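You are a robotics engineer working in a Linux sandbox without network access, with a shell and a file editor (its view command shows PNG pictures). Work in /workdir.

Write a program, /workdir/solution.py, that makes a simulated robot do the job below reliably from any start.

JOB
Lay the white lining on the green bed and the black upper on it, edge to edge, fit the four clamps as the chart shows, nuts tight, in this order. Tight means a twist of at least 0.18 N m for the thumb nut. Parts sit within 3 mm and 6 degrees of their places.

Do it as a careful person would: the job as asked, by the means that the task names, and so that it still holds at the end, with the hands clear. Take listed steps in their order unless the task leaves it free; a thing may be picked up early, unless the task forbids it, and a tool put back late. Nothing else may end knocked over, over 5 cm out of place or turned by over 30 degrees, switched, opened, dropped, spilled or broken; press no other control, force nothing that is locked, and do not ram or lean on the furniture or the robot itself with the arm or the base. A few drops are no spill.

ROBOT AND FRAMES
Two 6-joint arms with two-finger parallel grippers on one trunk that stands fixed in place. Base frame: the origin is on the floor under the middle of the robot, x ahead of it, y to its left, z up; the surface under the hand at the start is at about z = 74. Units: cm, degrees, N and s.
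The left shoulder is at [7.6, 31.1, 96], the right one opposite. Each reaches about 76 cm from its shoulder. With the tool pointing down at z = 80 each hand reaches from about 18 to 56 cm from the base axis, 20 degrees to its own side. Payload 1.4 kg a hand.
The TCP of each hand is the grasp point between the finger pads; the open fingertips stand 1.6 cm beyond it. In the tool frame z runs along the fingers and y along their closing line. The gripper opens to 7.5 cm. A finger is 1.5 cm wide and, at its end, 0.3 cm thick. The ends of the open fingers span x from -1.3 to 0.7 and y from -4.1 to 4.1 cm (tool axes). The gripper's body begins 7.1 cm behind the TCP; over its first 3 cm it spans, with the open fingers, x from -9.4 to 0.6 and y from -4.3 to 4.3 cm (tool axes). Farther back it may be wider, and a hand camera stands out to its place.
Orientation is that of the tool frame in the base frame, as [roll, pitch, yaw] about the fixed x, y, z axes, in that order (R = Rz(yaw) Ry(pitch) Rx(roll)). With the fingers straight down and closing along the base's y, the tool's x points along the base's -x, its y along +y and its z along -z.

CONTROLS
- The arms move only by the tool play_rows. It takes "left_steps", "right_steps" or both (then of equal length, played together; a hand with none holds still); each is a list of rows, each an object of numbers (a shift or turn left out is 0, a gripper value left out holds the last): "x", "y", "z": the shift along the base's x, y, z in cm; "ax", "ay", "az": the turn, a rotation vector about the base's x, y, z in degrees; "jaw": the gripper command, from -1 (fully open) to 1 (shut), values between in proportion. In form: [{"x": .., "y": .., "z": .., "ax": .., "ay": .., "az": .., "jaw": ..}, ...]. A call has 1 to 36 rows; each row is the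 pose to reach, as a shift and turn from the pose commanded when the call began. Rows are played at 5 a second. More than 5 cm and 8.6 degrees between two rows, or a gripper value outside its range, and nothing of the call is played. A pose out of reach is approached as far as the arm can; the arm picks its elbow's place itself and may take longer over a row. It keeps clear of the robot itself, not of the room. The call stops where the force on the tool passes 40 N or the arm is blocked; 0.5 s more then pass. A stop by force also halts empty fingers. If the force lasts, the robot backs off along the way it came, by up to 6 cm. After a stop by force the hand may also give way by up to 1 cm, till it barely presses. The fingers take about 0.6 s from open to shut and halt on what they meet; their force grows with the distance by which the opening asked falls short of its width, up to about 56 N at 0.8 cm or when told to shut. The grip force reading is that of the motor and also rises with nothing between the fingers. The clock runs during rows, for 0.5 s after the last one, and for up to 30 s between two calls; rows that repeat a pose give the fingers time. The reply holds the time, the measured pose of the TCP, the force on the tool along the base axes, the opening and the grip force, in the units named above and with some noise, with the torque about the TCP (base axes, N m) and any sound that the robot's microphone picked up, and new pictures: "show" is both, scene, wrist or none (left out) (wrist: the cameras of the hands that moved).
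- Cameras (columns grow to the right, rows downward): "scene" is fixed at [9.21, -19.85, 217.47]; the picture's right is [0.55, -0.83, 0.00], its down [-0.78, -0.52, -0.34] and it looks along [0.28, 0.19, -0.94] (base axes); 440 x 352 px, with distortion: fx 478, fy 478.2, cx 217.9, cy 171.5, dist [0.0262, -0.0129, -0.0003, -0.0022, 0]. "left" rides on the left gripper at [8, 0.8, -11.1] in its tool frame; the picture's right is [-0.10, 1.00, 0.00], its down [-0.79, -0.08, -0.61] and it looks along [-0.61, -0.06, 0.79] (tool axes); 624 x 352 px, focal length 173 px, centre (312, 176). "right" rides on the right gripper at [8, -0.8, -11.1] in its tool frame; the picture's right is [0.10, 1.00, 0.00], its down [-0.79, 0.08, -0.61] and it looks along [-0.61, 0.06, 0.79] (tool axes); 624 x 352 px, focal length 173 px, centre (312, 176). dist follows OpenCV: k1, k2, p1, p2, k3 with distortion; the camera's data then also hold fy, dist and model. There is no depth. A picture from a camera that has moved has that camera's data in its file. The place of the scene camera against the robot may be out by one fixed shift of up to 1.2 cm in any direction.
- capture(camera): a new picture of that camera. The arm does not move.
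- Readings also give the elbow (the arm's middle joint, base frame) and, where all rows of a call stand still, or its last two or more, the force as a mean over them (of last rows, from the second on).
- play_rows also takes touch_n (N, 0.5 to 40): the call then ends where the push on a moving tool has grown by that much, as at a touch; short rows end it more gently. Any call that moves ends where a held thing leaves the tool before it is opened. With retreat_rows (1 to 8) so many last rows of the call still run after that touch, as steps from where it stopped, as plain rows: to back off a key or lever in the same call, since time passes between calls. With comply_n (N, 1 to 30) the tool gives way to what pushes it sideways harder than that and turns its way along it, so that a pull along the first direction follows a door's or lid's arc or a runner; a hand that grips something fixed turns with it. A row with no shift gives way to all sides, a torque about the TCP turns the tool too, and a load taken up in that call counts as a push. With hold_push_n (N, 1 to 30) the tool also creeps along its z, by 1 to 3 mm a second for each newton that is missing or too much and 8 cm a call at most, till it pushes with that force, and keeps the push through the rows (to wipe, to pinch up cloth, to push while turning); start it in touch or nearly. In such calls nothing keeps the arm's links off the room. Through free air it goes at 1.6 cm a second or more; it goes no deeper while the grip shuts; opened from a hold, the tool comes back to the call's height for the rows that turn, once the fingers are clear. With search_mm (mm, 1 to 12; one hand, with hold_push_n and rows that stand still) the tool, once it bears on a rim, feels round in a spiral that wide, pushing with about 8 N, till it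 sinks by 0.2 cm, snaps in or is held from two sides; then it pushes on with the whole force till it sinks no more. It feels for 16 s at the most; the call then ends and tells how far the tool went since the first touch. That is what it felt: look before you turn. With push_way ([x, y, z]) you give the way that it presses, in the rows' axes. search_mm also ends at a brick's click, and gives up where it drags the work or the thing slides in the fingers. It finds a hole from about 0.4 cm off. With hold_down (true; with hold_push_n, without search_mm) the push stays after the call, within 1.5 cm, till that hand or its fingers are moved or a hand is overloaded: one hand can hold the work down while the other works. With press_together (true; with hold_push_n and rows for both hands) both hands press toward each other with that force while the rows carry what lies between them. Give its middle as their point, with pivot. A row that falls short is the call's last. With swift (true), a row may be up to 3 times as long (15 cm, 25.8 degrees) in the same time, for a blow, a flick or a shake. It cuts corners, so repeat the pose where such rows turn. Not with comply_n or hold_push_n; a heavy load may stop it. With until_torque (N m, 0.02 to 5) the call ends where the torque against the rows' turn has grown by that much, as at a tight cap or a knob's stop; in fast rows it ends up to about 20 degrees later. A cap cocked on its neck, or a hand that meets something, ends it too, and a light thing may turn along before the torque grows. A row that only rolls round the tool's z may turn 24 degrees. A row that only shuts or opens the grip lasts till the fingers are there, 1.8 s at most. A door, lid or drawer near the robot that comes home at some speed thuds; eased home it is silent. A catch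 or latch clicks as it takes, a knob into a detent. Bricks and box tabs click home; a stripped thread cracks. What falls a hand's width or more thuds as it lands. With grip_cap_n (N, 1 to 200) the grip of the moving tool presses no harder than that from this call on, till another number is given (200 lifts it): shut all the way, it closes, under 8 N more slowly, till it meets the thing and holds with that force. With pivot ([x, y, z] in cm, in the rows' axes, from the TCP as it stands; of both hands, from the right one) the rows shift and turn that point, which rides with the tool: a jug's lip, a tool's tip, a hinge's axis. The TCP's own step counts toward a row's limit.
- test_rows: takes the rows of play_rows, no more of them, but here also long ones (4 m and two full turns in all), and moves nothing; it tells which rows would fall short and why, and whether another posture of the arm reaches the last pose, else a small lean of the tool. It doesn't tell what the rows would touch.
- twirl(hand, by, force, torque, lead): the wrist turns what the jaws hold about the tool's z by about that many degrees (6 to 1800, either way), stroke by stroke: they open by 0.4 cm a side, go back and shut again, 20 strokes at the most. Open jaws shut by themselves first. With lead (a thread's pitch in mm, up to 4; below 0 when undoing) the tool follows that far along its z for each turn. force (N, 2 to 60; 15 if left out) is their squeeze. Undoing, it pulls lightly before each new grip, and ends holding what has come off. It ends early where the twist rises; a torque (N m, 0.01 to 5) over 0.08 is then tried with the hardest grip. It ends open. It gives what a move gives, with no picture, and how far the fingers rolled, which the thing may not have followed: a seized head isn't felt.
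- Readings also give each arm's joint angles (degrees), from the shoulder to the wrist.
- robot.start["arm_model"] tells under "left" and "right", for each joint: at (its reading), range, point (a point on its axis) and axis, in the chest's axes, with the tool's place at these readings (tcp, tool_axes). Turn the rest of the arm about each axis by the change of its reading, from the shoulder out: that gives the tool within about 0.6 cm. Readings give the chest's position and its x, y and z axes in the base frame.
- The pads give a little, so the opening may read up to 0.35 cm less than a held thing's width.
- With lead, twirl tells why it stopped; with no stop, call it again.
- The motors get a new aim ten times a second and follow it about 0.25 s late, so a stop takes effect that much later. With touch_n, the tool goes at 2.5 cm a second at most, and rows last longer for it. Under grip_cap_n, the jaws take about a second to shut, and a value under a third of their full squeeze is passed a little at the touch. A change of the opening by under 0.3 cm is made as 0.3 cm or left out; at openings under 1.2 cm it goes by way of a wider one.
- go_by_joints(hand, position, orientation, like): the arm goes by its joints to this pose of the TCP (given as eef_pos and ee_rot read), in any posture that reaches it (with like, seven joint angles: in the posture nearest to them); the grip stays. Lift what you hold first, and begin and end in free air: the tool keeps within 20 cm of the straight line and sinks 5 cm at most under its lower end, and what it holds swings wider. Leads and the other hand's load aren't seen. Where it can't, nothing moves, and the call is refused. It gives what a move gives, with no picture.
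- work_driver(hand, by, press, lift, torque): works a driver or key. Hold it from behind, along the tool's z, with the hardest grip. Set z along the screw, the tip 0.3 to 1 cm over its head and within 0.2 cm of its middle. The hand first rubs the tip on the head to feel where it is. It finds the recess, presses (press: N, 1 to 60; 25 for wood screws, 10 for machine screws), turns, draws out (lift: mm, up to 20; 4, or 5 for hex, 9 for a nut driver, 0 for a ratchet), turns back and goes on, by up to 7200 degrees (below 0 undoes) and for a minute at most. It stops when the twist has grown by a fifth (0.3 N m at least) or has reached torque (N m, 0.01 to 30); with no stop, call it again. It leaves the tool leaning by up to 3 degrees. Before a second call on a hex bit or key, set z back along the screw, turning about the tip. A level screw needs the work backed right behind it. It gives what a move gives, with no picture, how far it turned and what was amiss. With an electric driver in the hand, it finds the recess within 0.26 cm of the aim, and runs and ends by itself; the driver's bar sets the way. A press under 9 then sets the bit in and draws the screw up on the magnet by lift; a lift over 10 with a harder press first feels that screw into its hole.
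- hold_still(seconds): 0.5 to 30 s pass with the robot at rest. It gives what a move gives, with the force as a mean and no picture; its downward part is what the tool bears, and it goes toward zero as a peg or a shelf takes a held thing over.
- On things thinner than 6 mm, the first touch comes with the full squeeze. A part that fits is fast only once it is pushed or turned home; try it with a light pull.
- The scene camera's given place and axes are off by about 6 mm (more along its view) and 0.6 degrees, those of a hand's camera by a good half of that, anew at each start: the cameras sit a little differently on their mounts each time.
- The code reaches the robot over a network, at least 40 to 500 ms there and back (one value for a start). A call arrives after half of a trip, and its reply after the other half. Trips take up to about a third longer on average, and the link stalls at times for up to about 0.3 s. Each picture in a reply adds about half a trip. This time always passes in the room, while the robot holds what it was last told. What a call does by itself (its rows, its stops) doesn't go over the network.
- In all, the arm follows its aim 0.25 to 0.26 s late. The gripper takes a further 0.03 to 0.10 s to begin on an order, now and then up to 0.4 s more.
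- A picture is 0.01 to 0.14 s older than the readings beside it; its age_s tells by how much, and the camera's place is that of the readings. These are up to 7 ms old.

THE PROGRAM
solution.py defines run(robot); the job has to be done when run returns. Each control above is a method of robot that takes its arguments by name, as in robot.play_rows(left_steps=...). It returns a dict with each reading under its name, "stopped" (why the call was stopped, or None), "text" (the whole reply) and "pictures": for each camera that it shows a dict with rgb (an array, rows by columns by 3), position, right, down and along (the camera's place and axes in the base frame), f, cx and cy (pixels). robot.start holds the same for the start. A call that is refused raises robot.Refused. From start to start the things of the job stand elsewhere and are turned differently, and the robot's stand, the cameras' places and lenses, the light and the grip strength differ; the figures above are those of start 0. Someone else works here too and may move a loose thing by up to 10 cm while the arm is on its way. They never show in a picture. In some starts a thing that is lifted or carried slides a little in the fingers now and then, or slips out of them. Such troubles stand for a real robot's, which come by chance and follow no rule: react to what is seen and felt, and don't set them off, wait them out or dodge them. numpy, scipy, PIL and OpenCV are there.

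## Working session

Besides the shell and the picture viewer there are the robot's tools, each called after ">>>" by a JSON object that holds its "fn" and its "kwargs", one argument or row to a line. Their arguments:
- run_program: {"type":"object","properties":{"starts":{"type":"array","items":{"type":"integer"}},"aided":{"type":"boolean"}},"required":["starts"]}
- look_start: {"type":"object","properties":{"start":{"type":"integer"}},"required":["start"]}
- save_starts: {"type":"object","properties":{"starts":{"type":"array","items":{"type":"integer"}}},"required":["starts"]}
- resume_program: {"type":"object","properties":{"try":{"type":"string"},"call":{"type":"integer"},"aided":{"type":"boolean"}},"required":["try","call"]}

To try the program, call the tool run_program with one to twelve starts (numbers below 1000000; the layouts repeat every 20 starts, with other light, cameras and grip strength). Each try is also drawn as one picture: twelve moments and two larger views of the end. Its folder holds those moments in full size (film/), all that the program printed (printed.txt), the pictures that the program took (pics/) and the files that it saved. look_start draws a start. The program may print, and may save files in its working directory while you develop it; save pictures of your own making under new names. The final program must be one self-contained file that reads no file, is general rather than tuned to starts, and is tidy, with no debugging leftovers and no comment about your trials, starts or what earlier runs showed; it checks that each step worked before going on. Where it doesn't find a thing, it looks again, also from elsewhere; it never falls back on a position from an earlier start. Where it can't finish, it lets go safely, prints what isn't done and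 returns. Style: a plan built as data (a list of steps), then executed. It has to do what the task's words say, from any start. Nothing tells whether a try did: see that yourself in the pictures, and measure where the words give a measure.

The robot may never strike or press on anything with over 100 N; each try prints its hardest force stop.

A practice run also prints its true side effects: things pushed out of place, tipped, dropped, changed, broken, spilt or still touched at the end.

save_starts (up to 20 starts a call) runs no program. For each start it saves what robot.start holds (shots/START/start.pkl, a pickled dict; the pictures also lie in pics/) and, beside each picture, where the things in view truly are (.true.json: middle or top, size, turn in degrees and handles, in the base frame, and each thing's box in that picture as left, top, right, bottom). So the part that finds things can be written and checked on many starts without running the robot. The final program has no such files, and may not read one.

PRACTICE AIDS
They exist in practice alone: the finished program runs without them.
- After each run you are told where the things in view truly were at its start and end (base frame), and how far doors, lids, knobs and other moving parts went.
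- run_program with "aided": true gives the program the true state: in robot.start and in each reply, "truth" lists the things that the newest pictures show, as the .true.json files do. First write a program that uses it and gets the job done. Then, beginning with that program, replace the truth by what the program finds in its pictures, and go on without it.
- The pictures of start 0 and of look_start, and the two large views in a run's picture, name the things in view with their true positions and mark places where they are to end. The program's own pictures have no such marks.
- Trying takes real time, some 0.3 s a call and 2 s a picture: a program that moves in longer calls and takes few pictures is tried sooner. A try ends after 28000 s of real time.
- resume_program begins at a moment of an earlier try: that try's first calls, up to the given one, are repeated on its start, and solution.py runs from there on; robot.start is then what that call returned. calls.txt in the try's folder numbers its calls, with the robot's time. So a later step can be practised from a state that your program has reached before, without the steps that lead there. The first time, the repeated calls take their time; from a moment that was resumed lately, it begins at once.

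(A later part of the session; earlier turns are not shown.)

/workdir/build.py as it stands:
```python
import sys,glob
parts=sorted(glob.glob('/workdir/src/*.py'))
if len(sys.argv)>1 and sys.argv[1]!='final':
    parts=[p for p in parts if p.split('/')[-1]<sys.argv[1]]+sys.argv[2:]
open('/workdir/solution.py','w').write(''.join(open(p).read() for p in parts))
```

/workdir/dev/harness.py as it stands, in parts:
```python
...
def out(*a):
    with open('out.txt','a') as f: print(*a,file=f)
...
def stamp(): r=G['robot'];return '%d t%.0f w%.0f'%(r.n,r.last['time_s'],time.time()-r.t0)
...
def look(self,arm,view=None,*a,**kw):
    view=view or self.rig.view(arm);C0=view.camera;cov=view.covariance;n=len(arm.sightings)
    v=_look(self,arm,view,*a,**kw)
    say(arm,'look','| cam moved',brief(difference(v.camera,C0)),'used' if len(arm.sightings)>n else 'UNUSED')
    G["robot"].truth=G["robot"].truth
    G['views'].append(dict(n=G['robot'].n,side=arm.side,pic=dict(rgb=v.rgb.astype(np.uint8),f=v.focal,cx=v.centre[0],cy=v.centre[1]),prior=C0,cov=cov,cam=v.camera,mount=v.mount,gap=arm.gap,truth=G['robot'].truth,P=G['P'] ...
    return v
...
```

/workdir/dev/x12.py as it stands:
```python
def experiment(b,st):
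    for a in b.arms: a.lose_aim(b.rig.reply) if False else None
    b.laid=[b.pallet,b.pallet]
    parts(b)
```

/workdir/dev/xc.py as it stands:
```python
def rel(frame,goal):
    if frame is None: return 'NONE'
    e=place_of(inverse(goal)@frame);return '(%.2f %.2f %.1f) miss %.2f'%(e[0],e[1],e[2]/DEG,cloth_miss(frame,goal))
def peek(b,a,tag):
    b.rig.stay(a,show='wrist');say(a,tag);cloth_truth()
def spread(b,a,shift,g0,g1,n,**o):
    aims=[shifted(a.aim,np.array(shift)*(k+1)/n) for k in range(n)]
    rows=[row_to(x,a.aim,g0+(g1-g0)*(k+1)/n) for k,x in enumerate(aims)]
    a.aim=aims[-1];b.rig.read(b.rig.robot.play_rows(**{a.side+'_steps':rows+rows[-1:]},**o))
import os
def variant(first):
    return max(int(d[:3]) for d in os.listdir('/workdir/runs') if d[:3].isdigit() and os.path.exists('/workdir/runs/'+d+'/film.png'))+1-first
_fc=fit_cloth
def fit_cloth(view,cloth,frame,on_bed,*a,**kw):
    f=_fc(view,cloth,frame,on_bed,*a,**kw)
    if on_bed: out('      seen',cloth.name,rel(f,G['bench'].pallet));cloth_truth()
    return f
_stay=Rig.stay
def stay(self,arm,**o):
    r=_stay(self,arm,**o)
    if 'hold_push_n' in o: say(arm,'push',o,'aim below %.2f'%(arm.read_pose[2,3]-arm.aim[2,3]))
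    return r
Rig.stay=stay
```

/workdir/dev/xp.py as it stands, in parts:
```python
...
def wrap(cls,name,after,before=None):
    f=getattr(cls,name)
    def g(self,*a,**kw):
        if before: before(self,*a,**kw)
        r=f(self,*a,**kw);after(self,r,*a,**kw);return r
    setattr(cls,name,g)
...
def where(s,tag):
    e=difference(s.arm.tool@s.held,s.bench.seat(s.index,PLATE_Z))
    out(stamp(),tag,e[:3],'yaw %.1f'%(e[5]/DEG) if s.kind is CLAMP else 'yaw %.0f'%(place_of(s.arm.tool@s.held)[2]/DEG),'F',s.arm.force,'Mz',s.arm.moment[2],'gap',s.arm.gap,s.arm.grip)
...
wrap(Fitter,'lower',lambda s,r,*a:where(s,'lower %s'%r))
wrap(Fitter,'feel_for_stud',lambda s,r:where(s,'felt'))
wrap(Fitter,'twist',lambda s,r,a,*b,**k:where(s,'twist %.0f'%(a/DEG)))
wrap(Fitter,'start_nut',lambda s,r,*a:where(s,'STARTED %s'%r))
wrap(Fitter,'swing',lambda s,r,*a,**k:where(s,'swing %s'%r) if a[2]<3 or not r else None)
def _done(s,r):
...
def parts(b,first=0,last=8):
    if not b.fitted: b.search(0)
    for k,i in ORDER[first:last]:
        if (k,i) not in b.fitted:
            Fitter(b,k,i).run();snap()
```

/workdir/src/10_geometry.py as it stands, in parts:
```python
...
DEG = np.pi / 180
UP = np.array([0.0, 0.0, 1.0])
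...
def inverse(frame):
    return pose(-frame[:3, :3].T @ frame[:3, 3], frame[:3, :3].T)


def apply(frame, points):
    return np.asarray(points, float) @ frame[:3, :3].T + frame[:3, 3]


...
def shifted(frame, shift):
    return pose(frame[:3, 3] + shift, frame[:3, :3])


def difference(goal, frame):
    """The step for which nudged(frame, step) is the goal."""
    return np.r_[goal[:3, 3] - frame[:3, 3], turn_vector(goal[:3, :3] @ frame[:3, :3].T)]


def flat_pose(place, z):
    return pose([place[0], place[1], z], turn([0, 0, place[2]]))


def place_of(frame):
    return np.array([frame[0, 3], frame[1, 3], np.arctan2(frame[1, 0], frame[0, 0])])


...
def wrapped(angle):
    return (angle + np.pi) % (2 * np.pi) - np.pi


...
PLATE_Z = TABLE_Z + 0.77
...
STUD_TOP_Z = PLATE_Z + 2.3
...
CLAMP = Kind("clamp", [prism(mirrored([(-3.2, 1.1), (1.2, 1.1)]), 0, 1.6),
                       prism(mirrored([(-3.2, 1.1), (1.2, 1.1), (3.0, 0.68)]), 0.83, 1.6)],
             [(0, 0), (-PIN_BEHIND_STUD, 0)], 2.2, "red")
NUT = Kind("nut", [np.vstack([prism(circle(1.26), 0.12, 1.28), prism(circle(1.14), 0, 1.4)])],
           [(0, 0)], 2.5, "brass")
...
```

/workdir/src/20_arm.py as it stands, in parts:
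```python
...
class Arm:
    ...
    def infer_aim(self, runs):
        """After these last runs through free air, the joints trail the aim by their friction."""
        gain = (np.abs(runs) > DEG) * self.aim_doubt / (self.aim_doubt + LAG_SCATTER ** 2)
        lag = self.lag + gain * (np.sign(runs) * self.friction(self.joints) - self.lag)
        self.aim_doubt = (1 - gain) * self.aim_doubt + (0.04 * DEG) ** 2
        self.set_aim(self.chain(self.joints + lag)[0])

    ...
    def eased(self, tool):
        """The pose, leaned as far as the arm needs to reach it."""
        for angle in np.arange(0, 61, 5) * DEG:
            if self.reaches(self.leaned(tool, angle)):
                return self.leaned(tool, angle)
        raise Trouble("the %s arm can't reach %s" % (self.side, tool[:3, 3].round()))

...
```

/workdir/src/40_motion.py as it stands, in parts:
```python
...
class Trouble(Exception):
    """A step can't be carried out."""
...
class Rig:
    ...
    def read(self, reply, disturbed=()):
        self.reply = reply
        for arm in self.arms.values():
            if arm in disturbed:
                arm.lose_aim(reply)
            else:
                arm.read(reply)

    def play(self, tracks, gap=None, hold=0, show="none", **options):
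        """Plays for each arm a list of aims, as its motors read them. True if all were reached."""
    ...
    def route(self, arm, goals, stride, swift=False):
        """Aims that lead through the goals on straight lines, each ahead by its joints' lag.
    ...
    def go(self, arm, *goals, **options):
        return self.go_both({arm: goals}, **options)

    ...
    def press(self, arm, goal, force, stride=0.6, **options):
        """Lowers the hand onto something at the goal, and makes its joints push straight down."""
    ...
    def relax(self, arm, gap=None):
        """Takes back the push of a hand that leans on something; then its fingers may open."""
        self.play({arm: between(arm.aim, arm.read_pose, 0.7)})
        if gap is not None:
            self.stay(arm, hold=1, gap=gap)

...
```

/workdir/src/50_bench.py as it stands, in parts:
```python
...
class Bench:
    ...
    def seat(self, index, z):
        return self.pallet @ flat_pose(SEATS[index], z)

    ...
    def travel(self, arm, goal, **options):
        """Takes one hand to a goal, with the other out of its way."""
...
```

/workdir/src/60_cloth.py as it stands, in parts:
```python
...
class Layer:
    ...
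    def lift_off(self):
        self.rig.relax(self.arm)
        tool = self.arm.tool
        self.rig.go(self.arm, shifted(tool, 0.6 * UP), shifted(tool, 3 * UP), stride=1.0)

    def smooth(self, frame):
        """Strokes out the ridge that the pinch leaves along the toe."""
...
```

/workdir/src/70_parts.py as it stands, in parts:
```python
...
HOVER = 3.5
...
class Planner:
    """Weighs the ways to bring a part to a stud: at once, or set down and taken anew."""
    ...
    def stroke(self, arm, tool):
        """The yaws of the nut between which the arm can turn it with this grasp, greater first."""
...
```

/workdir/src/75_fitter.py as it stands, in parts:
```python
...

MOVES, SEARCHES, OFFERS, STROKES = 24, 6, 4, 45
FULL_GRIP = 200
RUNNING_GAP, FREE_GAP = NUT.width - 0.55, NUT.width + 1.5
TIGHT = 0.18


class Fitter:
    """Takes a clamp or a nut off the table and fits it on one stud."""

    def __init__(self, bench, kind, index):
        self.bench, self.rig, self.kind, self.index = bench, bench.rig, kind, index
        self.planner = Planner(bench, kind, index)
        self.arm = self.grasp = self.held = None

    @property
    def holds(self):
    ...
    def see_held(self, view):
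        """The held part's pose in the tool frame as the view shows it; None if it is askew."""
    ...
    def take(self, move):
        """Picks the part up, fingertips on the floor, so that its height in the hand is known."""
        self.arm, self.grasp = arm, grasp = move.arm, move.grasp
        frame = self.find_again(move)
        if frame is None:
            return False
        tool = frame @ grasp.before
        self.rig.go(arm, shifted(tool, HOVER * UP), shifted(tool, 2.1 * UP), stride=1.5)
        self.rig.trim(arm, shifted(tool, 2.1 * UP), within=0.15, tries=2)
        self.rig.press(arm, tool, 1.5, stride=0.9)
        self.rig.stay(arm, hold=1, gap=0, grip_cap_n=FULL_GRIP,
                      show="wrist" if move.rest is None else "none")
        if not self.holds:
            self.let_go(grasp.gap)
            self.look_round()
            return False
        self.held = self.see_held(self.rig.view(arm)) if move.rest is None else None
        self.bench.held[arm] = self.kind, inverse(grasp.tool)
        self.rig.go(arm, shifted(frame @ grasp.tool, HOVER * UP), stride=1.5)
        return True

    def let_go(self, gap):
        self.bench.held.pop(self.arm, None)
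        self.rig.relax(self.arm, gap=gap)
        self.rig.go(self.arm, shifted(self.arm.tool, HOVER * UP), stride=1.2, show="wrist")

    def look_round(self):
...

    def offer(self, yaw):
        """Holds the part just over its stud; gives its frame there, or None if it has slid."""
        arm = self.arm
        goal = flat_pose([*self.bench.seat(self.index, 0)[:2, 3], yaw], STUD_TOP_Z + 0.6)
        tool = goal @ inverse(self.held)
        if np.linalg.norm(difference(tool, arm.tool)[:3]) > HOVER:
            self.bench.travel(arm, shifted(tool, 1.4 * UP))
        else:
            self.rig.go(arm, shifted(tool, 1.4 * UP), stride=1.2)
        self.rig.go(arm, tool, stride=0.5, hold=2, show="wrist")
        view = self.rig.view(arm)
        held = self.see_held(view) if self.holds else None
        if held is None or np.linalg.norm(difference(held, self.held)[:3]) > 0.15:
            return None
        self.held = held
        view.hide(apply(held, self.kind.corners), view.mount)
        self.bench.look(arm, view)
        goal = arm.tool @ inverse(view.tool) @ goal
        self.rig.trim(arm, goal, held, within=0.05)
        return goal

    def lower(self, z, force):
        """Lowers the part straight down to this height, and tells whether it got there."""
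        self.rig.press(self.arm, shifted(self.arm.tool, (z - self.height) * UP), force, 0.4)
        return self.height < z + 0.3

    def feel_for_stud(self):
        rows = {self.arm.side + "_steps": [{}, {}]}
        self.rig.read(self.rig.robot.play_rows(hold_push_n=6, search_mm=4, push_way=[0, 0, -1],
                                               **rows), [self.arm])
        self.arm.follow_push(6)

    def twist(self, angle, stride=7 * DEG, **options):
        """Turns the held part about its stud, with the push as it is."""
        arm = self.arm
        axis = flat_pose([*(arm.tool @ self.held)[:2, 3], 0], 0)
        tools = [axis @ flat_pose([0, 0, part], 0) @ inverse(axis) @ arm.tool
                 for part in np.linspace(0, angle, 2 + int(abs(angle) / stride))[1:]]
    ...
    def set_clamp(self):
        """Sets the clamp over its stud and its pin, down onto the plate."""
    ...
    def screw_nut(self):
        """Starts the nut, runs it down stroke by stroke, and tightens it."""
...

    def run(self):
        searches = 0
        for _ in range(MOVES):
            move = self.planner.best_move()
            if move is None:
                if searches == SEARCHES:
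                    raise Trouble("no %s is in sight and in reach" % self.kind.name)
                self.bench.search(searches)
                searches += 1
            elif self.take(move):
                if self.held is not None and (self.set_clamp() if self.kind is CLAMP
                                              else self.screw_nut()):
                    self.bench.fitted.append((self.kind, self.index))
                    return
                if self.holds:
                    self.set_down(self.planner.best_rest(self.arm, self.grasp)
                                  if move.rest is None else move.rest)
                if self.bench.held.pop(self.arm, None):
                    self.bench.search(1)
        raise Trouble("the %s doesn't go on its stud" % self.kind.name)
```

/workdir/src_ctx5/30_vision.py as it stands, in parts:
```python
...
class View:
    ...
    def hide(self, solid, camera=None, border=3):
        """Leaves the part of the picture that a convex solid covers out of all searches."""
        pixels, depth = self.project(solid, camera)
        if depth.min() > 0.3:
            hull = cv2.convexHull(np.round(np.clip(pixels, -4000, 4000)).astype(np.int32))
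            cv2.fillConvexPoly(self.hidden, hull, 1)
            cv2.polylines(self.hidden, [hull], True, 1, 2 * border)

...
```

```bash
cd /workdir; cat src/30_vision.py src/32_parts.py
```

```text
# ---------------------------------------------------------------- pictures

def hand_solids(gap):
    """Convex point sets in the tool frame that make up the hand as its camera sees it."""
    finger = np.vstack([FINGER, [(-5.5, 0, -5.3), (0.7, 0, -5.3), (0.7, 2.6, -6.6)]])
    finger = finger + [0, gap / 2, 0]
    body = [(x, y, z) for x in (-9, 0.9) for y in (-5.0, 5.0) for z in (-5.9, -12)]
    return [finger, finger * [1, -1, 1], np.array(body)]


class View:
    """A hand camera's picture, with the camera's pose as far as it is known."""

    def __init__(self, picture, camera, covariance, mount, gap):
        self.rgb = picture["rgb"].astype(np.float32)
        self.focal = picture["f"]
        self.centre = np.array([picture["cx"], picture["cy"]], float)
        self.camera, self.covariance, self.mount, self.gap = camera, covariance, mount, gap
        red, green, blue = cv2.split(self.rgb)
        warm = (red + green) / 2 - blue
        self.channels = {
            "green": green - (red + blue) / 2,
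            "dark": -(red + green + blue) / 3,
            "warm": warm,
            "steel": cv2.GaussianBlur(warm, (0, 0), 0.7),
            "red": red - (green + blue) / 2,
            "brass": np.minimum(red, green) - blue,
            "pale": red,
        }
        self.hidden = np.zeros(red.shape, np.uint8)
        for solid in hand_solids(gap):
            self.hide(solid, mount)

    @property
    def tool(self):
        return self.camera @ inverse(self.mount)

    def hide(self, solid, camera=None, border=3):
        """Leaves the part of the picture that a convex solid covers out of all searches."""
        pixels, depth = self.project(solid, camera)
        if depth.min() > 0.3:
            hull = cv2.convexHull(np.round(np.clip(pixels, -4000, 4000)).astype(np.int32))
            cv2.fillConvexPoly(self.hidden, hull, 1)
            cv2.polylines(self.hidden, [hull], True, 1, 2 * border)

    def project(self, points, camera=None):
        local = apply(inverse(self.camera if camera is None else camera), points)
        depth = local[..., 2:]
        return local[..., :2] / np.maximum(depth, 0.05) * self.focal + self.centre, depth[..., 0]

    def on_plane(self, pixels, z):
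        """Where the rays through these pixels meet a level plane; nan where they don't."""
        flat = (np.asarray(pixels, float) - self.centre) / self.focal
        rays = np.concatenate([flat, np.ones(flat.shape[:-1] + (1,))], -1) @ self.camera[:3, :3].T
        reach = (z - self.camera[2, 3]) / np.where(rays[..., 2:] < -0.05, rays[..., 2:], np.nan)
        return self.camera[:3, 3] + rays * reach

    def shows(self, pixels, masked=True):
        height, width = self.hidden.shape
        inside = ((pixels > 3) & (pixels < [width - 4, height - 4])).all(-1)
        if not masked:
            return inside
        index = np.clip(np.round(pixels), 0, [width - 1, height - 1]).astype(int)
        return inside & (self.hidden[index[..., 1], index[..., 0]] == 0)

    @staticmethod
    def sample(image, pixels):
        if not pixels.size:
            return np.zeros(pixels.shape[:-1] + image.shape[2:])
        grid = np.ascontiguousarray(pixels, np.float32).reshape(len(pixels), -1, 2)
        values = cv2.remap(image, grid, None, cv2.INTER_LINEAR, borderMode=cv2.BORDER_REPLICATE)
        return values.reshape(pixels.shape[:-1] + image.shape[2:])

    def edges(self, channel, pixels, normals, reach):
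        """Along each outward normal, where the channel falls most steeply, and how steeply."""
        runs = np.arange(-reach - 2, reach + 2.01, 0.5)
        across = np.column_stack([-normals[:, 1], normals[:, 0]])
        profile = sum(self.sample(self.channels[channel], (pixels + k * across)[:, None]
                                  + runs[None, :, None] * normals[:, None]) for k in (-1, 0, 1))
        fall = ndimage.gaussian_filter1d(profile / 3, 1.6, axis=1, order=1) * -2
        best = fall[:, 4:-4].argmax(1) + 4
        before, peak, after = (fall[np.arange(len(best)), best + k] for k in (-1, 0, 1))
        fine = 0.5 * (before - after) / np.minimum(before - 2 * peak + after, -1e-6)
        offsets = runs[best] + 0.5 * np.clip(fine, -1, 1)
        return offsets, np.where((peak >= before) & (peak >= after), peak, 0)

    def tint(self, channel):
        """A colour channel as a share of the brightness, so that shadows count for little."""
        if channel == "dark":
            return -np.log(12 - self.channels["dark"]) / 2
        return self.channels[channel] / (12 - self.channels["dark"])


LEAST_FALL = {"green": 3.0, "dark": 7.0, "warm": 2.5, "steel": 1.2, "red": 4.0, "brass": 4.0,
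              "pale": 7.0}
EDGE_NOISE = 0.6


class Body:
    """A rigid thing whose outline is sought in a picture.

    Its outline is a function of the eye's position in the body's frame that gives points and
    tangents, running counterclockwise round the thing as the eye sees it. The spread says how
    far its pose may be off, by a step in world axes; without one it is fixed.
    """

    def __init__(self, frame, outline, channel, spread=None, masked=True, check=None):
        self.frame = self.expected = frame
        self.outline, self.channel, self.masked, self.check = outline, channel, masked, check
        self.spread = None if spread is None else np.maximum(spread, 1e-5)
        self.in_view = self.matched = self.closeness = 0

    def measure(self, view, reach):
        """Finds the outline's edges near where they are expected."""
        self.points, tangents = self.outline(apply(inverse(self.frame), view.camera[:3, 3]))
        world = apply(self.frame, self.points)
        pixels, depth = view.project(world)
        ahead = view.project(apply(self.frame, self.points + 0.02 * tangents))[0] - pixels
        self.normals = unit(np.column_stack([-ahead[:, 1], ahead[:, 0]]))
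        self.visible = (depth > 3) & view.shows(pixels, self.masked)
        pixels = np.where(self.visible[:, None], pixels, 0)
        offsets, fall = view.edges(self.channel, pixels, self.normals, reach)
        self.found = pixels + offsets[:, None] * self.normals
        self.good = (self.visible & (fall > LEAST_FALL[self.channel])
                     & view.shows(self.found, self.masked))
        if self.check:
            self.good &= self.check(view, self.found, self.normals)

    def linearise(self, view):
        """Each edge's miss in pixels, with its slopes by the camera's step and by the body's."""
        world = apply(self.frame, self.points[self.good])
        pixels, depth = view.project(world)
        normals = self.normals[self.good]
        misses = ((self.found[self.good] - pixels) * normals).sum(1)
        inward = -((pixels - view.centre) * normals).sum(1)
        slopes = np.column_stack([normals * view.focal, inward]) / depth[:, None]
        slopes = slopes @ view.camera[:3, :3].T
        by_camera = -np.hstack([slopes, cross(world - view.camera[:3, 3], slopes)])
        by_body = np.hstack([slopes, cross(world - self.frame[:3, 3], slopes)])
        self.in_view, self.matched = self.visible.sum(), (np.abs(misses) < 1.0).sum()
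        self.closeness = (1 / (1 + misses ** 2)).sum()
        return misses, by_camera, by_body

    @property
    def match(self):
        return self.matched / max(self.in_view, 1)


def fit(view, bodies, reaches, move_camera=True):
    """Moves the camera and the loose bodies till their outlines lie on the picture's edges.

    Returns what the picture alone says of the camera: a pose and its information matrix.
    """
    loose = [body for body in bodies if body.spread is not None]
    size = 6 + 6 * len(loose)
    expected = view.camera
    prior = np.linalg.inv(view.covariance) if move_camera else 1e10 * np.eye(6)
    for reach in reaches:
        for body in bodies:
            body.measure(view, reach)
        for _ in range(3):
            normal, pull = np.zeros((size, size)), np.zeros(size)
            for body in bodies:
                misses, by_camera, by_body = body.linearise(view)
                slopes = np.zeros((len(misses), size))
                slopes[:, :6] = by_camera
                if body in loose:
                    own = slice(6 + 6 * loose.index(body), 12 + 6 * loose.index(body))
                    slopes[:, own] = by_body
                    normal[own, own] += np.diag(body.spread ** -2.0)
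                    pull[own] += difference(body.expected, body.frame) / body.spread ** 2
                scale = max(0.5, reach / 4)
                weights = 1 / (1 + (misses / scale) ** 2) / max(EDGE_NOISE, scale) ** 2
                normal += slopes.T @ (slopes * weights[:, None])
                pull += slopes.T @ (misses * weights)
            seen = (normal.copy(), pull.copy(), view.camera)
            normal[:6, :6] += prior
            pull[:6] += prior @ difference(expected, view.camera)
            step = np.linalg.solve(normal, pull)
            view.camera = nudged(view.camera, step[:6])
            for k, body in enumerate(loose):
                body.frame = nudged(body.frame, step[6 + 6 * k:12 + 6 * k])
    if move_camera:
        view.covariance = np.linalg.inv(normal)[:6, :6]
    normal, pull, camera = seen
    share = normal[:6, 6:] @ np.linalg.inv(normal[6:, 6:])
    information = normal[:6, :6] - share @ normal[6:, :6]
    damping = np.diag([1.0] * 3 + [400.0] * 3)
    step = np.linalg.solve(information + damping, pull[:6] - share @ pull[6:])
    return nudged(camera, step), information


def flat_outline(polygon, spacing, wall=0.0, where=None):
    """The top of a flat thing, or the part of it where a test holds.

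    On its near side it shows its wall, which is that high; with None that side is left out.
    """
    points, tangents = (at_height(part, 0) for part in along_edges(polygon, spacing, 0.6))
    if where:
        points, tangents = points[where(points)], tangents[where(points)]

    def outline(eye):
        far = cross(points - eye, tangents)[:, 2] > 0
        if wall is None:
            return points[far], tangents[far]
        return points - np.outer(~far, wall * UP), tangents
    return outline


def finger_outline(gap):
    points, tangents = [], []
    for first, count in ((0, 16), (1, 4), (3, 8), (4, 12)):
        side = FINGER[first + 1] - FINGER[first]
        points += [FINGER[first] + side * k for k in np.linspace(0.15, 0.88, count)]
        tangents += [-unit(side)] * count
    points = np.array(points) + [0, gap / 2, 0]
    mirror = np.array([1, -1, 1])
    both = np.vstack([points, points * mirror]), np.vstack([tangents, tangents * -mirror])
    return lambda eye: both


BED_OUTLINE = flat_outline(BED, 0.6)
PLATE_OUTLINE = flat_outline(PLATE, 1.2, wall=None)


def green_beside(way):
    """A test that keeps the edges with a broad green inside (way -1) or outside (way 1)."""
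    def check(view, pixels, normals):
        beside = pixels[:, None] + way * np.array([[1.5], [3.0]]) * normals[:, None]
        return (view.sample(view.tint("green"), beside) > 0.17).all(1)
    return check


def flat_spread(shift, yaw):
    return np.array([shift, shift, 0.01, 0, 0, yaw])


def find_flat(view, image, polygon, z, middle, reach, yaws=np.arange(0, 360, 10) * DEG):
    """Where, within reach of the middle, a flat shape stands out best as bright in the image.

    The image is laid out on the plane, and the shape's inside is compared with a band round it.
    Gives the place, or None if nothing stands out.
    """
    cell, half = 0.5, 32
    runs = np.arange(-int(reach / cell) - half, int(reach / cell) + half + 1) * cell
    grid = np.stack(np.meshgrid(middle[0] + runs, middle[1] + runs), -1)
    pixels, depth = view.project(np.dstack([grid, np.full(grid.shape[:2], z)]))
    seen = (view.shows(pixels) & (depth > 3)).astype(np.float32)
    values = view.sample(image, pixels)
    layers = cv2.merge([seen, seen * values, seen * values ** 2])
    best = (1.0, None)
    for yaw in yaws:
        corners = polygon @ turn([0, 0, yaw])[:2, :2].T / cell + half
        shape = cv2.fillPoly(np.zeros((2 * half + 1,) * 2, np.float32),
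                             [np.round(corners * 16).astype(np.int32)], 1, shift=4)
        share, means, variance = 1, [], 0.02 ** 2
        for area in (shape - cv2.erode(shape, np.ones((9, 9))),
                     cv2.dilate(shape, np.ones((7, 7))) - shape):
            sums = cv2.filter2D(layers, -1, area / area.sum())[half:-half, half:-half]
            count = np.maximum(sums[..., 0], 1e-3)
            means.append(sums[..., 1] / count)
            variance = variance + np.maximum(sums[..., 2] / count - means[-1] ** 2, 0)
            share = np.minimum(share, count)
        score = (means[0] - means[1]) / np.sqrt(variance) * np.clip(2.5 * share - 0.5, 0, 1)
        if score.max() > best[0]:
            where = np.unravel_index(score.argmax(), score.shape)
            best = (score.max(), np.r_[grid[half:-half, half:-half][where], yaw])
    return best[1]


def solid_outline(solids, spacing=0.25):
    """The silhouette of convex solids that together make one thing."""
    def outline(eye):
        toward = unit(eye - solids[0].mean(0))
        first = unit(cross(np.array([0.31, 0.57, 0.02]), toward))
        plane = np.column_stack([first, cross(toward, first)])

        def seen(points):
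            return 100 * (points - eye) @ plane / ((eye - points) @ toward)[:, None]
        rims = [solid[cv2.convexHull(seen(solid).astype(np.float32), returnPoints=False)[:, 0]]
                for solid in solids]
        found = []
        for rim in rims:
            sides = np.roll(rim, -1, 0) - rim
            counts = np.maximum(np.linalg.norm(sides, axis=1) / spacing, 1).astype(int)
            shares = np.concatenate([(np.arange(count) + 0.5) / count for count in counts])
            sides = np.repeat(sides, counts, 0)
            points = np.repeat(rim, counts, 0) + sides * shares[:, None]
            free = np.ones(len(points), bool)
            for other in rims:
                if other is not rim:
                    free &= depth_inside(seen(other), seen(points)) < (-0.02 if found else 0.02)
            found.append(np.hstack([points, unit(sides)])[free])
        return np.hsplit(np.vstack(found), 2)
    return outline


def colour_mask(view, kind):
    red, green, blue = cv2.split(cv2.GaussianBlur(view.rgb, (0, 0), 0.7))
    if kind is CLAMP:
        return (red > 1.55 * green + 6) & (green - blue < 0.16 * red) & (blue < 1.3 * green + 6)
    return (green > 1.3 * blue + 6) & (red > 1.03 * green) & (red < 1.7 * green)


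class Patch:
    """A window on the pixels of one colour, for comparing them with a part's silhouette."""

    def __init__(self, view, kind, mask, low, high):
        self.view, self.kind = view, kind
        self.low = np.maximum(low, 0).astype(int)
        window = np.s_[self.low[1]:int(max(high[1], 1)), self.low[0]:int(max(high[0], 1))]
        self.free = view.hidden[window] == 0
        self.mask = mask[window] & self.free

    def compare(self, frame):
        """How well a part in this pose fits, and the shift in pixels to the colour near it."""
        shape = np.zeros(self.mask.shape, np.uint8)
        for solid in self.kind.solids:
            pixels = self.view.project(apply(frame, solid))[0] - self.low
            cv2.fillConvexPoly(shape, cv2.convexHull(np.round(pixels * 16).astype(np.int32)), 1,
                               shift=4)
        whole = shape.sum()
        size = 2 * int(0.3 * np.sqrt(whole)) + 3
        near = self.mask & (cv2.dilate(shape, np.ones((size, size), np.uint8)) > 0)
        shape = (shape > 0) & self.free
        if not near.any() or shape.sum() < 0.3 * whole:
            return 0.0, np.zeros(2)
        shift = np.argwhere(near).mean(0) - np.argwhere(shape).mean(0)
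        return (near & shape).sum() / (near | shape).sum(), shift[::-1]

    def settle(self, frame):
        """Slides a standing part onto the colour near it."""
        for _ in range(3):
            middle = apply(frame, [0, 0, self.kind.height / 2])
            pixel = self.view.project(middle)[0] + self.compare(frame)[1]
            frame = shifted(frame, np.nan_to_num(self.view.on_plane(pixel, middle[2]) - middle))
        return self.compare(frame)[0], frame


def hole_darkness(view, kind, frame):
    """How much darker than the top round them the part's holes look, 0 to 1; None if unseen."""
    darkness = []
    for hole in kind.holes:
        middle, ring = (view.project(apply(frame, hole + at_height(circle(radius, 8), 0)))[0]
                        for radius in (0.12, 0.7))
        if view.shows(middle).all():
            inner, outer = (view.sample(view.rgb, pixels)[:, 0] for pixels in (middle, ring))
            darkness.append(1 - inner.min() / max(np.median(outer), 1))
    return min(darkness, default=None)


class Part:
    """A clamp or a nut where one picture shows it, with the measures of how sure that is."""

    def __init__(self, view, kind, frame, spread, reaches=(3, 2, 2)):
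        body = Body(frame, solid_outline(kind.solids), kind.channel, spread)
        fit(view, [body], reaches, move_camera=False)
        self.kind, self.frame = kind, body.frame
        self.match = body.matched / max(body.in_view, 0.4 * len(body.points))
        self.holes = hole_darkness(view, kind, self.frame)

    @property
    def position(self):
        return self.frame[:3, 3]

    @property
    def score(self):
        return self.match + np.clip(self.holes or 0, 0, 0.4)

    @property
    def sure(self):
        return self.match > 0.7 and (self.holes or 0) > 0.2

    def is_at(self, position, within):
        return np.hypot(*(self.position - position)[:2]) < within

    def in_plain_sight(self, view):
        pixels, depth = view.project(apply(self.frame, self.kind.corners))
        return (view.shows(pixels).all() and depth.min() > 3
                and np.linalg.norm(self.position - view.camera[:3, 3]) < 30)


def find_parts(view, kind, floor):
    """The parts of this kind that stand upright in the picture; floor gives a place's height."""
    mask = colour_mask(view, kind)
    count, labels, boxes, middles = cv2.connectedComponentsWithStats(
        (mask & (view.hidden == 0)).astype(np.uint8))
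    parts = []
    for label in np.flatnonzero(boxes[1:, 4] > 25) + 1:
        middle = view.on_plane(middles[label], TABLE_Z + kind.height / 2)
        if not np.linalg.norm(middle - view.camera[:3, 3]) < 60:
            continue
        pixels = view.project(apply(pose(middle), kind.corners))[0]
        usual = cv2.contourArea(cv2.convexHull(pixels.astype(np.float32)))
        if not 0.3 * usual < boxes[label, 4] < 4 * usual:
            continue
        seeds = [middles[label]]
        if boxes[label, 4] > 1.3 * usual:
            sizes, ways = np.linalg.eigh(np.cov(np.argwhere(labels == label)[:, ::-1].T))
            seeds += [seeds[0] + side * np.sqrt(sizes[1]) * ways[:, 1] for side in (1, -1)]
        border = np.sqrt(usual)
        patch = Patch(view, kind, mask, boxes[label, :2] - border,
                      boxes[label, :2] + boxes[label, 2:4] + border)
        z = floor(middle)
        for seed in np.nan_to_num(view.on_plane(np.array(seeds), z + kind.height / 2)):
            yaws = np.arange(0, 180, 20) * DEG if kind is CLAMP else [0]
            overlap, frame = max((patch.settle(flat_pose([*seed[:2], yaw], z)) for yaw in yaws),
                                 key=lambda found: found[0])
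            if overlap > 0.5:
                turns = (0, np.pi) if kind is CLAMP else (0,)
                parts += [Part(view, kind, patch.settle(frame @ flat_pose([0, 0, angle], 0))[1],
                               flat_spread(1.0, 0.3 * (kind is CLAMP)),
                               (max(border // 7, 3), 3, 2, 2))
                          for angle in turns]
    best = []
    for part in sorted(parts, key=lambda part: -part.score):
        if part.match > 0.55 and all(
                np.linalg.norm(part.position - other.position) > 2.2 for other in best):
            best.append(part)
    return best


def find_chart(views, pallet):
    """The chart's frame, from its cream foot and sides against the table; None if unseen."""
    foot = [(np.array([0, y, 0]), CHART_FACE, np.array([-1, 0, 0])) for y in np.arange(-20, 21, 2)]
    sides = [(run * CHART_FACE + [0, side * CHART_HALF_WIDTH, 0], np.array([0, -side, 0]),
              np.array([0, side, 0])) for side in (1, -1) for run in np.arange(1, 7)]
    edge, inward, outward = map(np.array, zip(*foot, *sides))
    pairs = np.vstack([edge + 0.9 * inward, edge + 0.9 * outward])
    grid = np.mgrid[12:36:0.5, -30:30:0.7].reshape(2, -1).T
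    places = apply(pallet, at_height(grid, TABLE_Z))
    best = (0.35, None)
    for yaw in place_of(pallet)[2] + np.arange(-24, 25, 2) * DEG:
        points = places[:, None] + pairs @ turn([0, 0, yaw]).T
        contrast = 0
        for view in views:
            pixels, depth = view.project(points)
            warmth = np.where(view.shows(pixels) & (depth > 3),
                              view.sample(view.channels["steel"], pixels), np.nan)
            inner, outer = np.hsplit(warmth, 2)
            contrast += np.nan_to_num(np.clip((inner - outer) / 25, -1, 1)).mean(1) / len(views)
        if contrast.max() > best[0]:
            best = (contrast.max(), pose(places[contrast.argmax()], turn([0, 0, yaw])))
    return best[1]
```

```bash
cd /workdir; cat dev/e10.py dev/e11.py | cut -c1-220; tail -25 runs/052_start1/out.txt | cut -c1-120
```

```text
def near(rig,n,p): return min(truth(rig,n),key=lambda t:np.linalg.norm(np.array(t['centre'][:2])-p[:2]))
def brief(t): return {k:v for k,v in t.items() if k not in('box','size','name')}
def experiment(robot,rig,L,R,P,tr):
    a=L;H=pose([0,0,0],np.diag([-1.,1,-1]))
    def N(): rig.stay(a,show='wrist');out('     ',brief(near(rig,'nut',a.tool[:3,3])),'held',(a.tool@H)[:3,3])
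    c=np.array([45.72,10.8,76.82]);b=a.bearing(c);y0=yaw_of(a.tool)
    def at(yaw,z): return tool_pose([c[0],c[1],z],yaw)
    def arc(y0,y1,z,st=21):
        n=int(np.ceil(abs(y1-y0)/(st*DEG)));return [at(y0+(y1-y0)*(k+1)/n,z) for k in range(n)]
    z=78.7
    def stroke(y0,y1,z,gap,hold,st=21,**o):
        aims,runs=rig.route(a,arc(y0,y1,z,st),3.5,True);ok=rig.play({a:[a.aim]+aims},gap=gap,hold=hold,swift=True,**o)
        if gap>3: a.infer_aim(runs)
    c[:2]=45.85,10.88
    y1=-30*DEG;stroke(y0,y1,z,4,0);say(rig,a,'back');y0=y1;N()
    rig.stay(a,gap=0,hold=1);say(rig,a,'shut')
    for k in range(12):
        y0-=(2 if k<6 else 8)*DEG;rig.go(a,at(y0,z),pressing=True,hold=2);say(rig,a,'tight lag %.1f'%(a.lag[5]/DEG))
        if k%2:N()
    rig.stay(a,gap=4,hold=1);rig.go(a,at(y0,z+4));N()

def near(rig,n,p): return min(truth(rig,n),key=lambda t:np.linalg.norm(np.array(t['centre'][:2])-p[:2]))
def experiment(robot,rig,L,R,P,tr):
    a=L;H=tr['H'];seat=tr['seat'];stud=np.array([45.8,10.85])
    def N(tag):
        say(rig,a,tag);t=near(rig,'nut',a.tool[:3,3]);out('     nut',np.array(t['centre'][:2])-stud,t['centre'][2]-0.7,t['tilt'],t['yaw'],'held',(a.tool@H)[:3,3]-seat[:3,3])
    for off in (0.45,0.33,0.24,0.16,0.08):
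        S=shifted(seat,[off,0,0])
        goal=lambda z,d=0:shifted(S,[0,0,z])@flat_pose([0,0,d*DEG],0)@inverse(H)
        rig.go(a,goal(STUD_TOP_Z+1.5),goal(STUD_TOP_Z+0.6));rig.trim(a,S,H,within=0.05);say(rig,a,'hover %.2f'%off)
        rig.play({a:[shifted(a.aim,[0,0,-k*0.4]) for k in range(1,5)]},hold=2,show='wrist');N('down')
        rig.go(a,*[goal(STUD_TOP_Z-0.9,-d) for d in range(7,92,7)],pressing=True,show='wrist');N('turned')
        z0=a.tool[2,3]
        rig.go(a,goal(STUD_TOP_Z+1.2,-91),stride=0.5,pressing=True,hold=2,show='wrist');N('pulled')
        if a.tool[2,3]-z0<0.5: out('ENGAGED',off);break
tap [0.54 0.11] err [-0.04 -0.01 -0.05] q [ 51.76  26.3  118.83  33.84  85.85   3.27] lag [0.04 1.53 0.21 0.23 0.43 0.36
tap [0.38 0.01] err [-0.01  0.04 -0.03] q [ 51.71  26.39 118.72  34.23  85.63   3.41] lag [0.05 1.66 0.1  0.4  0.44 0.3 
tap [0.4  0.12] err [-0.17  0.05 -0.01] q [ 51.65  26.53 118.54  34.68  85.91   3.55] lag [0.07 1.59 0.19 0.   0.4  0.1 
tap [0.35 0.08] err [ 0.1  -0.04 -0.04] q [ 51.63  26.91 118.01  34.84  85.51   3.13] lag [0.01 1.38 0.53 0.11 0.51 0.38
tap [ 0.01 -0.1 ] at [-0.04 -0.16 -0.39] IN
tap [ 0.05 -0.11] at [-0.02 -0.26 -0.34] IN
tap [-0.04 -0.16] at [-0.23 -0.32  0.06] 
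tap [ 0.11 -0.  ] at [0.21 0.17 0.01] 
tap [-0.1  0. ] at [-0.03  0.04 -0.33] IN
tap [ 0.16 -0.07] at [-0.05 -0.05 -0.34] IN
tap [ 0.06 -0.18] at [-0.07 -0.15 -0.25] IN
tap [0.18 0.05] at [-0.06  0.1  -0.41] IN
tap [ 0.21 -0.02] at [-0.08 -0.08 -0.45] IN
tap [ 0.07 -0.27] at [ 0.12 -0.51  0.04] 
tap [ 0.03 -0.08] at [-0.11  0.08  0.04] 
tap [-0.1  -0.11] at [-0.06  0.02 -0.33] IN
tap [ 0.07 -0.08] at [-0.02 -0.12 -0.34] IN
tap [-0.09 -0.22] at [-0.17 -0.15  0.03] 
tap [-0.01 -0.27] at [-0.1  -0.25 -0.34] IN
tap [ 0.2 -0.2] at [ 0.27 -0.5  -0.02] 
tap [ 0.06 -0.18] at [-0.05  0.08 -0.04] 
tap [ 0.19 -0.02] at [ 0.3   0.   -0.06] 
tap [ 0.09 -0.37] at [ 0.21 -0.33  0.02] 
tap [ 0.04 -0.08] at [-0.06 -0.11 -0.31] IN
END 204 t463 w179
```

```bash
cd /workdir; cp -r src src_ctx6; python3 - <<'E'
s=open('src/75_fitter.py').read()
i=s.index('    def offer(self, yaw):')
j=s.index('    def run(self):')
new='''    def offer(self, yaw):
        """Holds the part just over its stud. Gives its frame on the stud; None if it has slid."""
        arm = self.arm
        top = flat_pose([*self.bench.seat(self.index, 0)[:2, 3], yaw], STUD_TOP_Z)
        tool = shifted(top, 0.6 * UP) @ inverse(self.held)
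        if np.linalg.norm(difference(tool, arm.tool)[:2]) > 2:
            self.bench.travel(arm, shifted(tool, 1.4 * UP))
        else:
            self.rig.go(arm, shifted(arm.tool, (STUD_TOP_Z + 2 - self.height) * UP),
                        shifted(tool, 1.4 * UP), stride=1.2)
        self.rig.go(arm, tool, stride=0.5, hold=2, show="wrist")
        view = self.rig.view(arm)
        held = self.see_held(view) if self.holds else None
        if held is None or np.linalg.norm(difference(held, self.held)[:3]) > 0.15:
            return None
        self.held = held
        view.hide(apply(held, self.kind.corners), view.mount)
        self.bench.look(arm, view)
        return arm.tool @ inverse(view.tool) @ top

    def tap(self, top, spot):
        """Sets the part down at this spot beside the stud's top as seen; gives where it landed."""
        self.rig.tap(self.arm, shifted(top, [*spot, 0]), self.held)
        return difference(self.frame, top)[:2]

    def lower(self, z, force):
        """Lowers the part straight down to this height, and tells whether it got there."""
        self.rig.press(self.arm, shifted(self.arm.tool, (z - self.height) * UP), force, 0.4)
        return self.height < z + 0.3

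    def twist(self, axis, angle, stride=7 * DEG, **options):
        """Turns the held part about the upright through this point, aiming for its height."""
        yaws = place_of(self.frame)[2] + np.linspace(0, angle, 2 + int(abs(angle) / stride))[1:]
        tools = [flat_pose([*axis[:2], yaw], axis[2]) @ inverse(self.held) for yaw in yaws]
        return self.rig.go(self.arm, *tools, pressing=True, **options)

'''
tail=s[j:]
tail=tail.replace('''                if self.held is not None and (self.set_clamp() if self.kind is CLAMP
                                              else self.screw_nut()):
''','''                if self.held is not None and self.mount():
''')
sub='''

class ClampFitter(Fitter):
    """Sets a clamp over its stud and its pin, down onto the plate."""

    kind = CLAMP

    def find_stud(self, top):
        """Taps round the stud's top till the clamp sinks over it."""
        for _ in range(TAPS):
            landed = self.tap(top, likeliest_spot(self.misses, 0.15))
            if self.height < top[2, 3] - 0.15:
                if self.lower(top[2, 3] - 0.75, 1.5):
                    return True
                top = shifted(top, (self.height - top[2, 3]) * UP)
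            self.misses.append(landed)
        return False

    def find_pin(self, top):
        """Lowers the clamp on its stud, turning it to and fro if it comes down on the pin."""
        axis = self.frame[:3, 3]
        for angle in np.array([0, 2, -2, 4, -4, 7, -7]) * DEG:
            if angle:
                self.twist([*axis[:2], self.height - 0.3], angle - difference(self.frame, top)[5])
            if np.hypot(*difference(self.frame, top)[:2]) > 0.8:
                return False
            if self.lower(PLATE_Z, 3):
                return True
        return False

    def mount(self):
        for _ in range(OFFERS):
            top = self.offer(place_of(self.bench.seat(self.index, 0))[2])
            if top is None:
                return False
            if self.find_stud(top) and self.find_pin(top):
                self.let_go(CLAMP.width + 1.5)
                return True
            self.rig.relax(self.arm)
        return False


class NutFitter(Fitter):
    """Starts a nut on its stud, runs it down stroke by stroke, and tightens it."""

    kind = NUT
    first = last = axis = None

    def start(self):
        """Turns the nut onto the thread, till a light pull doesn't lift it."""
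        for _ in range(OFFERS):
            top = self.offer(self.first)
            if top is None:
                return False
            spot = likeliest_spot(self.misses, 0.25)
            for attempt in range(TAPS):
                landed = self.tap(top, spot)
                if np.linalg.norm(landed - spot) < 0.12 + 0.015 * attempt:
                    break
            self.axis = top[:3, 3] + [*landed, 0]
            self.twist(self.axis - 0.7 * UP, max(self.last - self.first, -110 * DEG))
            before = self.height
            self.rig.go(self.arm, shifted(self.arm.tool, 1.1 * UP), stride=0.5, pressing=True,
                        hold=2)
            if self.holds and self.height < before + 0.5:
                return True
            self.misses.append(landed)
        return False

    def swing(self, yaw, gap, **options):
        """Sets the fingers to this gap, and swings the hand round the stud to this yaw."""
        arm, middle = self.arm, (self.first + self.last) / 2
        now = middle + wrapped(place_of(self.frame)[2] - middle)
        yaws = np.linspace(now, yaw, 2 + int(abs(yaw - now) / (20 * DEG)))[1:]
        tools = [flat_pose([*self.axis[:2], part], self.axis[2]) @ inverse(self.held)
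                 for part in yaws]
        aims, runs = self.rig.route(arm, tools, 3.5, swift=True)
        arrived = self.rig.play({arm: [arm.aim] + aims}, gap=gap, swift=True, **options)
        if arrived and gap > NUT.width:
            arm.infer_aim(runs)
        return arrived

    def tighten(self):
        """Turns the nut on in small steps with the full grip; tells whether it got tight."""
        self.swing(min(self.first, (self.first + self.last) / 2 + 50 * DEG), FREE_GAP)
        self.rig.stay(self.arm, hold=1, gap=0)
        firm = 0
        for _ in range(int(min(self.first - self.last, 110 * DEG) / (7 * DEG))):
            self.twist(self.axis, -6 * DEG, hold=2)
            firm += self.arm.moment[2] > 1.8 * TIGHT
            if self.arm.moment[2] > 2.7 * TIGHT or firm == 5:
                return True
        return False

    def mount(self):
        self.first, self.last = self.planner.stroke(self.arm, self.grasp.tool)
        if not self.start():
            return False
        self.bench.held.pop(self.arm)
        self.rig.relax(self.arm)
        for _ in range(STROKES):
            self.swing(self.first, FREE_GAP)
            ran = self.swing(self.last, RUNNING_GAP, until_torque=0.2)
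            if not ran or self.arm.moment[2] > 1.5 * TIGHT:
                self.rig.relax(self.arm)
                if self.tighten():
                    self.let_go(FREE_GAP)
                    return True
        self.let_go(FREE_GAP)
        raise Trouble("a nut doesn't get tight")
'''
s=s[:i]+new+tail+sub
s=s.replace('MOVES, SEARCHES, OFFERS, STROKES = 24, 6, 4, 45','MOVES, SEARCHES, OFFERS, TAPS, STROKES = 24, 6, 6, 8, 45')
s=s.replace('''TIGHT = 0.18

''','''TIGHT = 0.18


def likeliest_spot(misses, reach):
    """Where best to aim beside a stud as it is seen, given the spots that were not in its reach."""
    spots = np.moveaxis(np.mgrid[-0.8:0.81:0.04, -0.8:0.81:0.04], 0, -1)
    chance = (1 + (spots ** 2).sum(-1) / 0.3 ** 2) ** -3
    for miss in misses:
        chance *= 1 - 0.75 * np.exp(-(np.linalg.norm(spots - miss, axis=-1) / reach) ** 4)
    return spots.reshape(-1, 2)[ndimage.gaussian_filter(chance, 3).argmax()]

''',1)
s=s.replace('''    def __init__(self, bench, kind, index):
        self.bench, self.rig, self.kind, self.index = bench, bench.rig, kind, index
        self.planner = Planner(bench, kind, index)
        self.arm = self.grasp = self.held = None
''','''    kind = None

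    def __init__(self, bench, index):
        self.bench, self.rig, self.index = bench, bench.rig, index
        self.planner = Planner(bench, self.kind, index)
        self.arm = self.grasp = self.held = None
        self.misses = []
''')
s=s.replace('''    @property
    def height(self):
        """How high the foot of the held part is."""
        return (self.arm.tool @ self.held)[2, 3]
''','''    @property
    def frame(self):
        """The frame of the held part, at its foot."""
        return self.arm.tool @ self.held

    @property
    def height(self):
        return self.frame[2, 3]
''')
s=s.replace('''        self.bench.held[arm] = self.kind, inverse(grasp.tool)
''','''        self.bench.held[arm], self.misses = (self.kind, inverse(grasp.tool)), []
''')
s=s.replace('''        self.rig.go(self.arm, shifted(self.arm.tool, HOVER * UP), stride=1.2, show="wrist")
''','''        tool = self.arm.tool
        self.rig.go(self.arm, shifted(tool, 2 * UP), self.arm.eased(shifted(tool, HOVER * UP)),
                    stride=1.2, show="wrist")
''')
open('src/75_fitter.py','w').write(s)

s=open('dev/xp.py').read()
s=s.replace("wrap(Fitter,'feel_for_stud',lambda s,r:where(s,'felt'))\n","wrap(Fitter,'tap',lambda s,r,top,spot:out(stamp(),'tap',spot,'landed',r,'z %.2f'%(s.height-STUD_TOP_Z)))\n")
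s=s.replace("lambda s,r,a,*b,**k:where(s,'twist %.0f'%(a/DEG))","lambda s,r,ax,a,*b,**k:where(s,'twist %.0f'%(a/DEG))")
s=s.replace("wrap(Fitter,'start_nut'","wrap(NutFitter,'start'")
s=s.replace("wrap(Fitter,'swing',lambda s,r,*a,**k:where(s,'swing %s'%r) if a[2]<3","wrap(NutFitter,'swing',lambda s,r,*a,**k:where(s,'swing %s'%r) if a[1]<3")
s=s.replace("Fitter(b,k,i).run()","(ClampFitter if k is CLAMP else NutFitter)(b,i).run()")
open('dev/xp.py','w').write(s)
E
echo "047_start1 130" > dev/resume.txt; python3 build.py 90 dev/harness.py dev/xc.py dev/xp.py dev/x12.py; python3 -c "import solution"
```

```text
(no output)
```

>>> {"fn": "resume_program", "kwargs": {
  "try": "047_start1",
  "call": 130,
  "aided": true
}}

```text
start 1: the program ran to its end; ended at 433 s after 49 calls; force stops 0; side effects: none; picture: runs/053_start1/film.png
truly, at the start (base frame, cm): junior lining middle [30.2, 31.0, 74.1], its own corners [[38.5, 20.1, 74.1], [38.5, 41.9, 74.1], [20.4, 35.8, 74.1], [20.4, 26.2, 74.1]], 100% lying open; junior upper middle [30.2, -32.0, 74.2], its own corners [[38.5, -42.9, 74.2], [38.5, -21.1, 74.2], [20.4, -27.2, 74.2], [20.4, -36.8, 74.2]], 100% lying open; finger clamp middle [63.4, 26.4, 74.8], turned -21.0 degrees; finger clamp middle [52.5, 20.3, 74.8], turned 63.0 degrees; finger clamp middle [51.6, 8.0, 74.8], turned -14.0 degrees; finger clamp middle [45.0, 29.9, 74.8], turned -57.0 degrees; thumb nut middle [41.8, -21.5, 74.7], turned 72.0 degrees; thumb nut middle [51.4, -5.9, 74.7], turned -49.0 degrees; thumb nut middle [43.7, -37.9, 74.7], turned 90.0 degrees; thumb nut middle [54.7, -39.3, 74.7], turned -81.0 degrees; left insole middle [29.3, -53.7, 75.2], turned -90.0 degrees; left midsole middle [29.3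, -63.5, 74.7], turned -90.0 degrees; side pad middle [44.5, -53.5, 74.4], turned -90.0 degrees; ball pad middle [44.5, -59.0, 74.4], turned -90.0 degrees; heel cushion middle [44.5, -65.0, 74.4], turned -90.0 degrees; shank middle [50.7, -59.0, 75.2], turned 0.0 degrees
truly, at the end (base frame, cm): junior lining middle [33.3, -0.5, 75.2], its own corners [[41.7, -11.2, 75.2], [41.5, 10.4, 75.2], [23.5, 4.1, 75.2], [23.6, -5.2, 75.2]], 100% lying open; junior upper middle [33.7, -0.8, 75.5], its own corners [[42.0, -11.7, 75.5], [42.0, 10.0, 75.5], [24.1, 3.8, 75.6], [23.9, -5.6, 75.6]], 100% lying open; finger clamp middle [26.6, 21.2, 76.4], turned -106.0 degrees; finger clamp middle [35.7, 11.0, 75.6], turned 101.0 degrees; finger clamp middle [26.6, 20.8, 74.8], turned -121.0 degrees; finger clamp middle [35.8, -12.0, 75.6], turned -101.0 degrees; thumb nut middle [41.8, -21.5, 74.7], turned 72.0 degrees; thumb nut middle [51.4, -5.9, 74.7], turned -49.0 degrees; thumb nut middle [43.7, -37.9, 74.7], turned 90.0 degrees; thumb nut middle [54.7, -39.3, 74.7], turned -81.0 degrees; left insole middle [29.3, -53.7, 75.2], turned -90.0 degrees; insole rest middle [29.3, -53.7, 74.5], turned -90.0 degrees; left midsole middle [29.3, -63.5, 74.7], turned -90.0 degrees; side pad middle [44.5, -53.5, 74.4], turned -90.0 degrees; ball pad middle [44.5, -59.0, 74.4], turned -90.0 degrees; heel cushion middle [44.5, -65.0, 74.4], turned -90.0 degrees
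```

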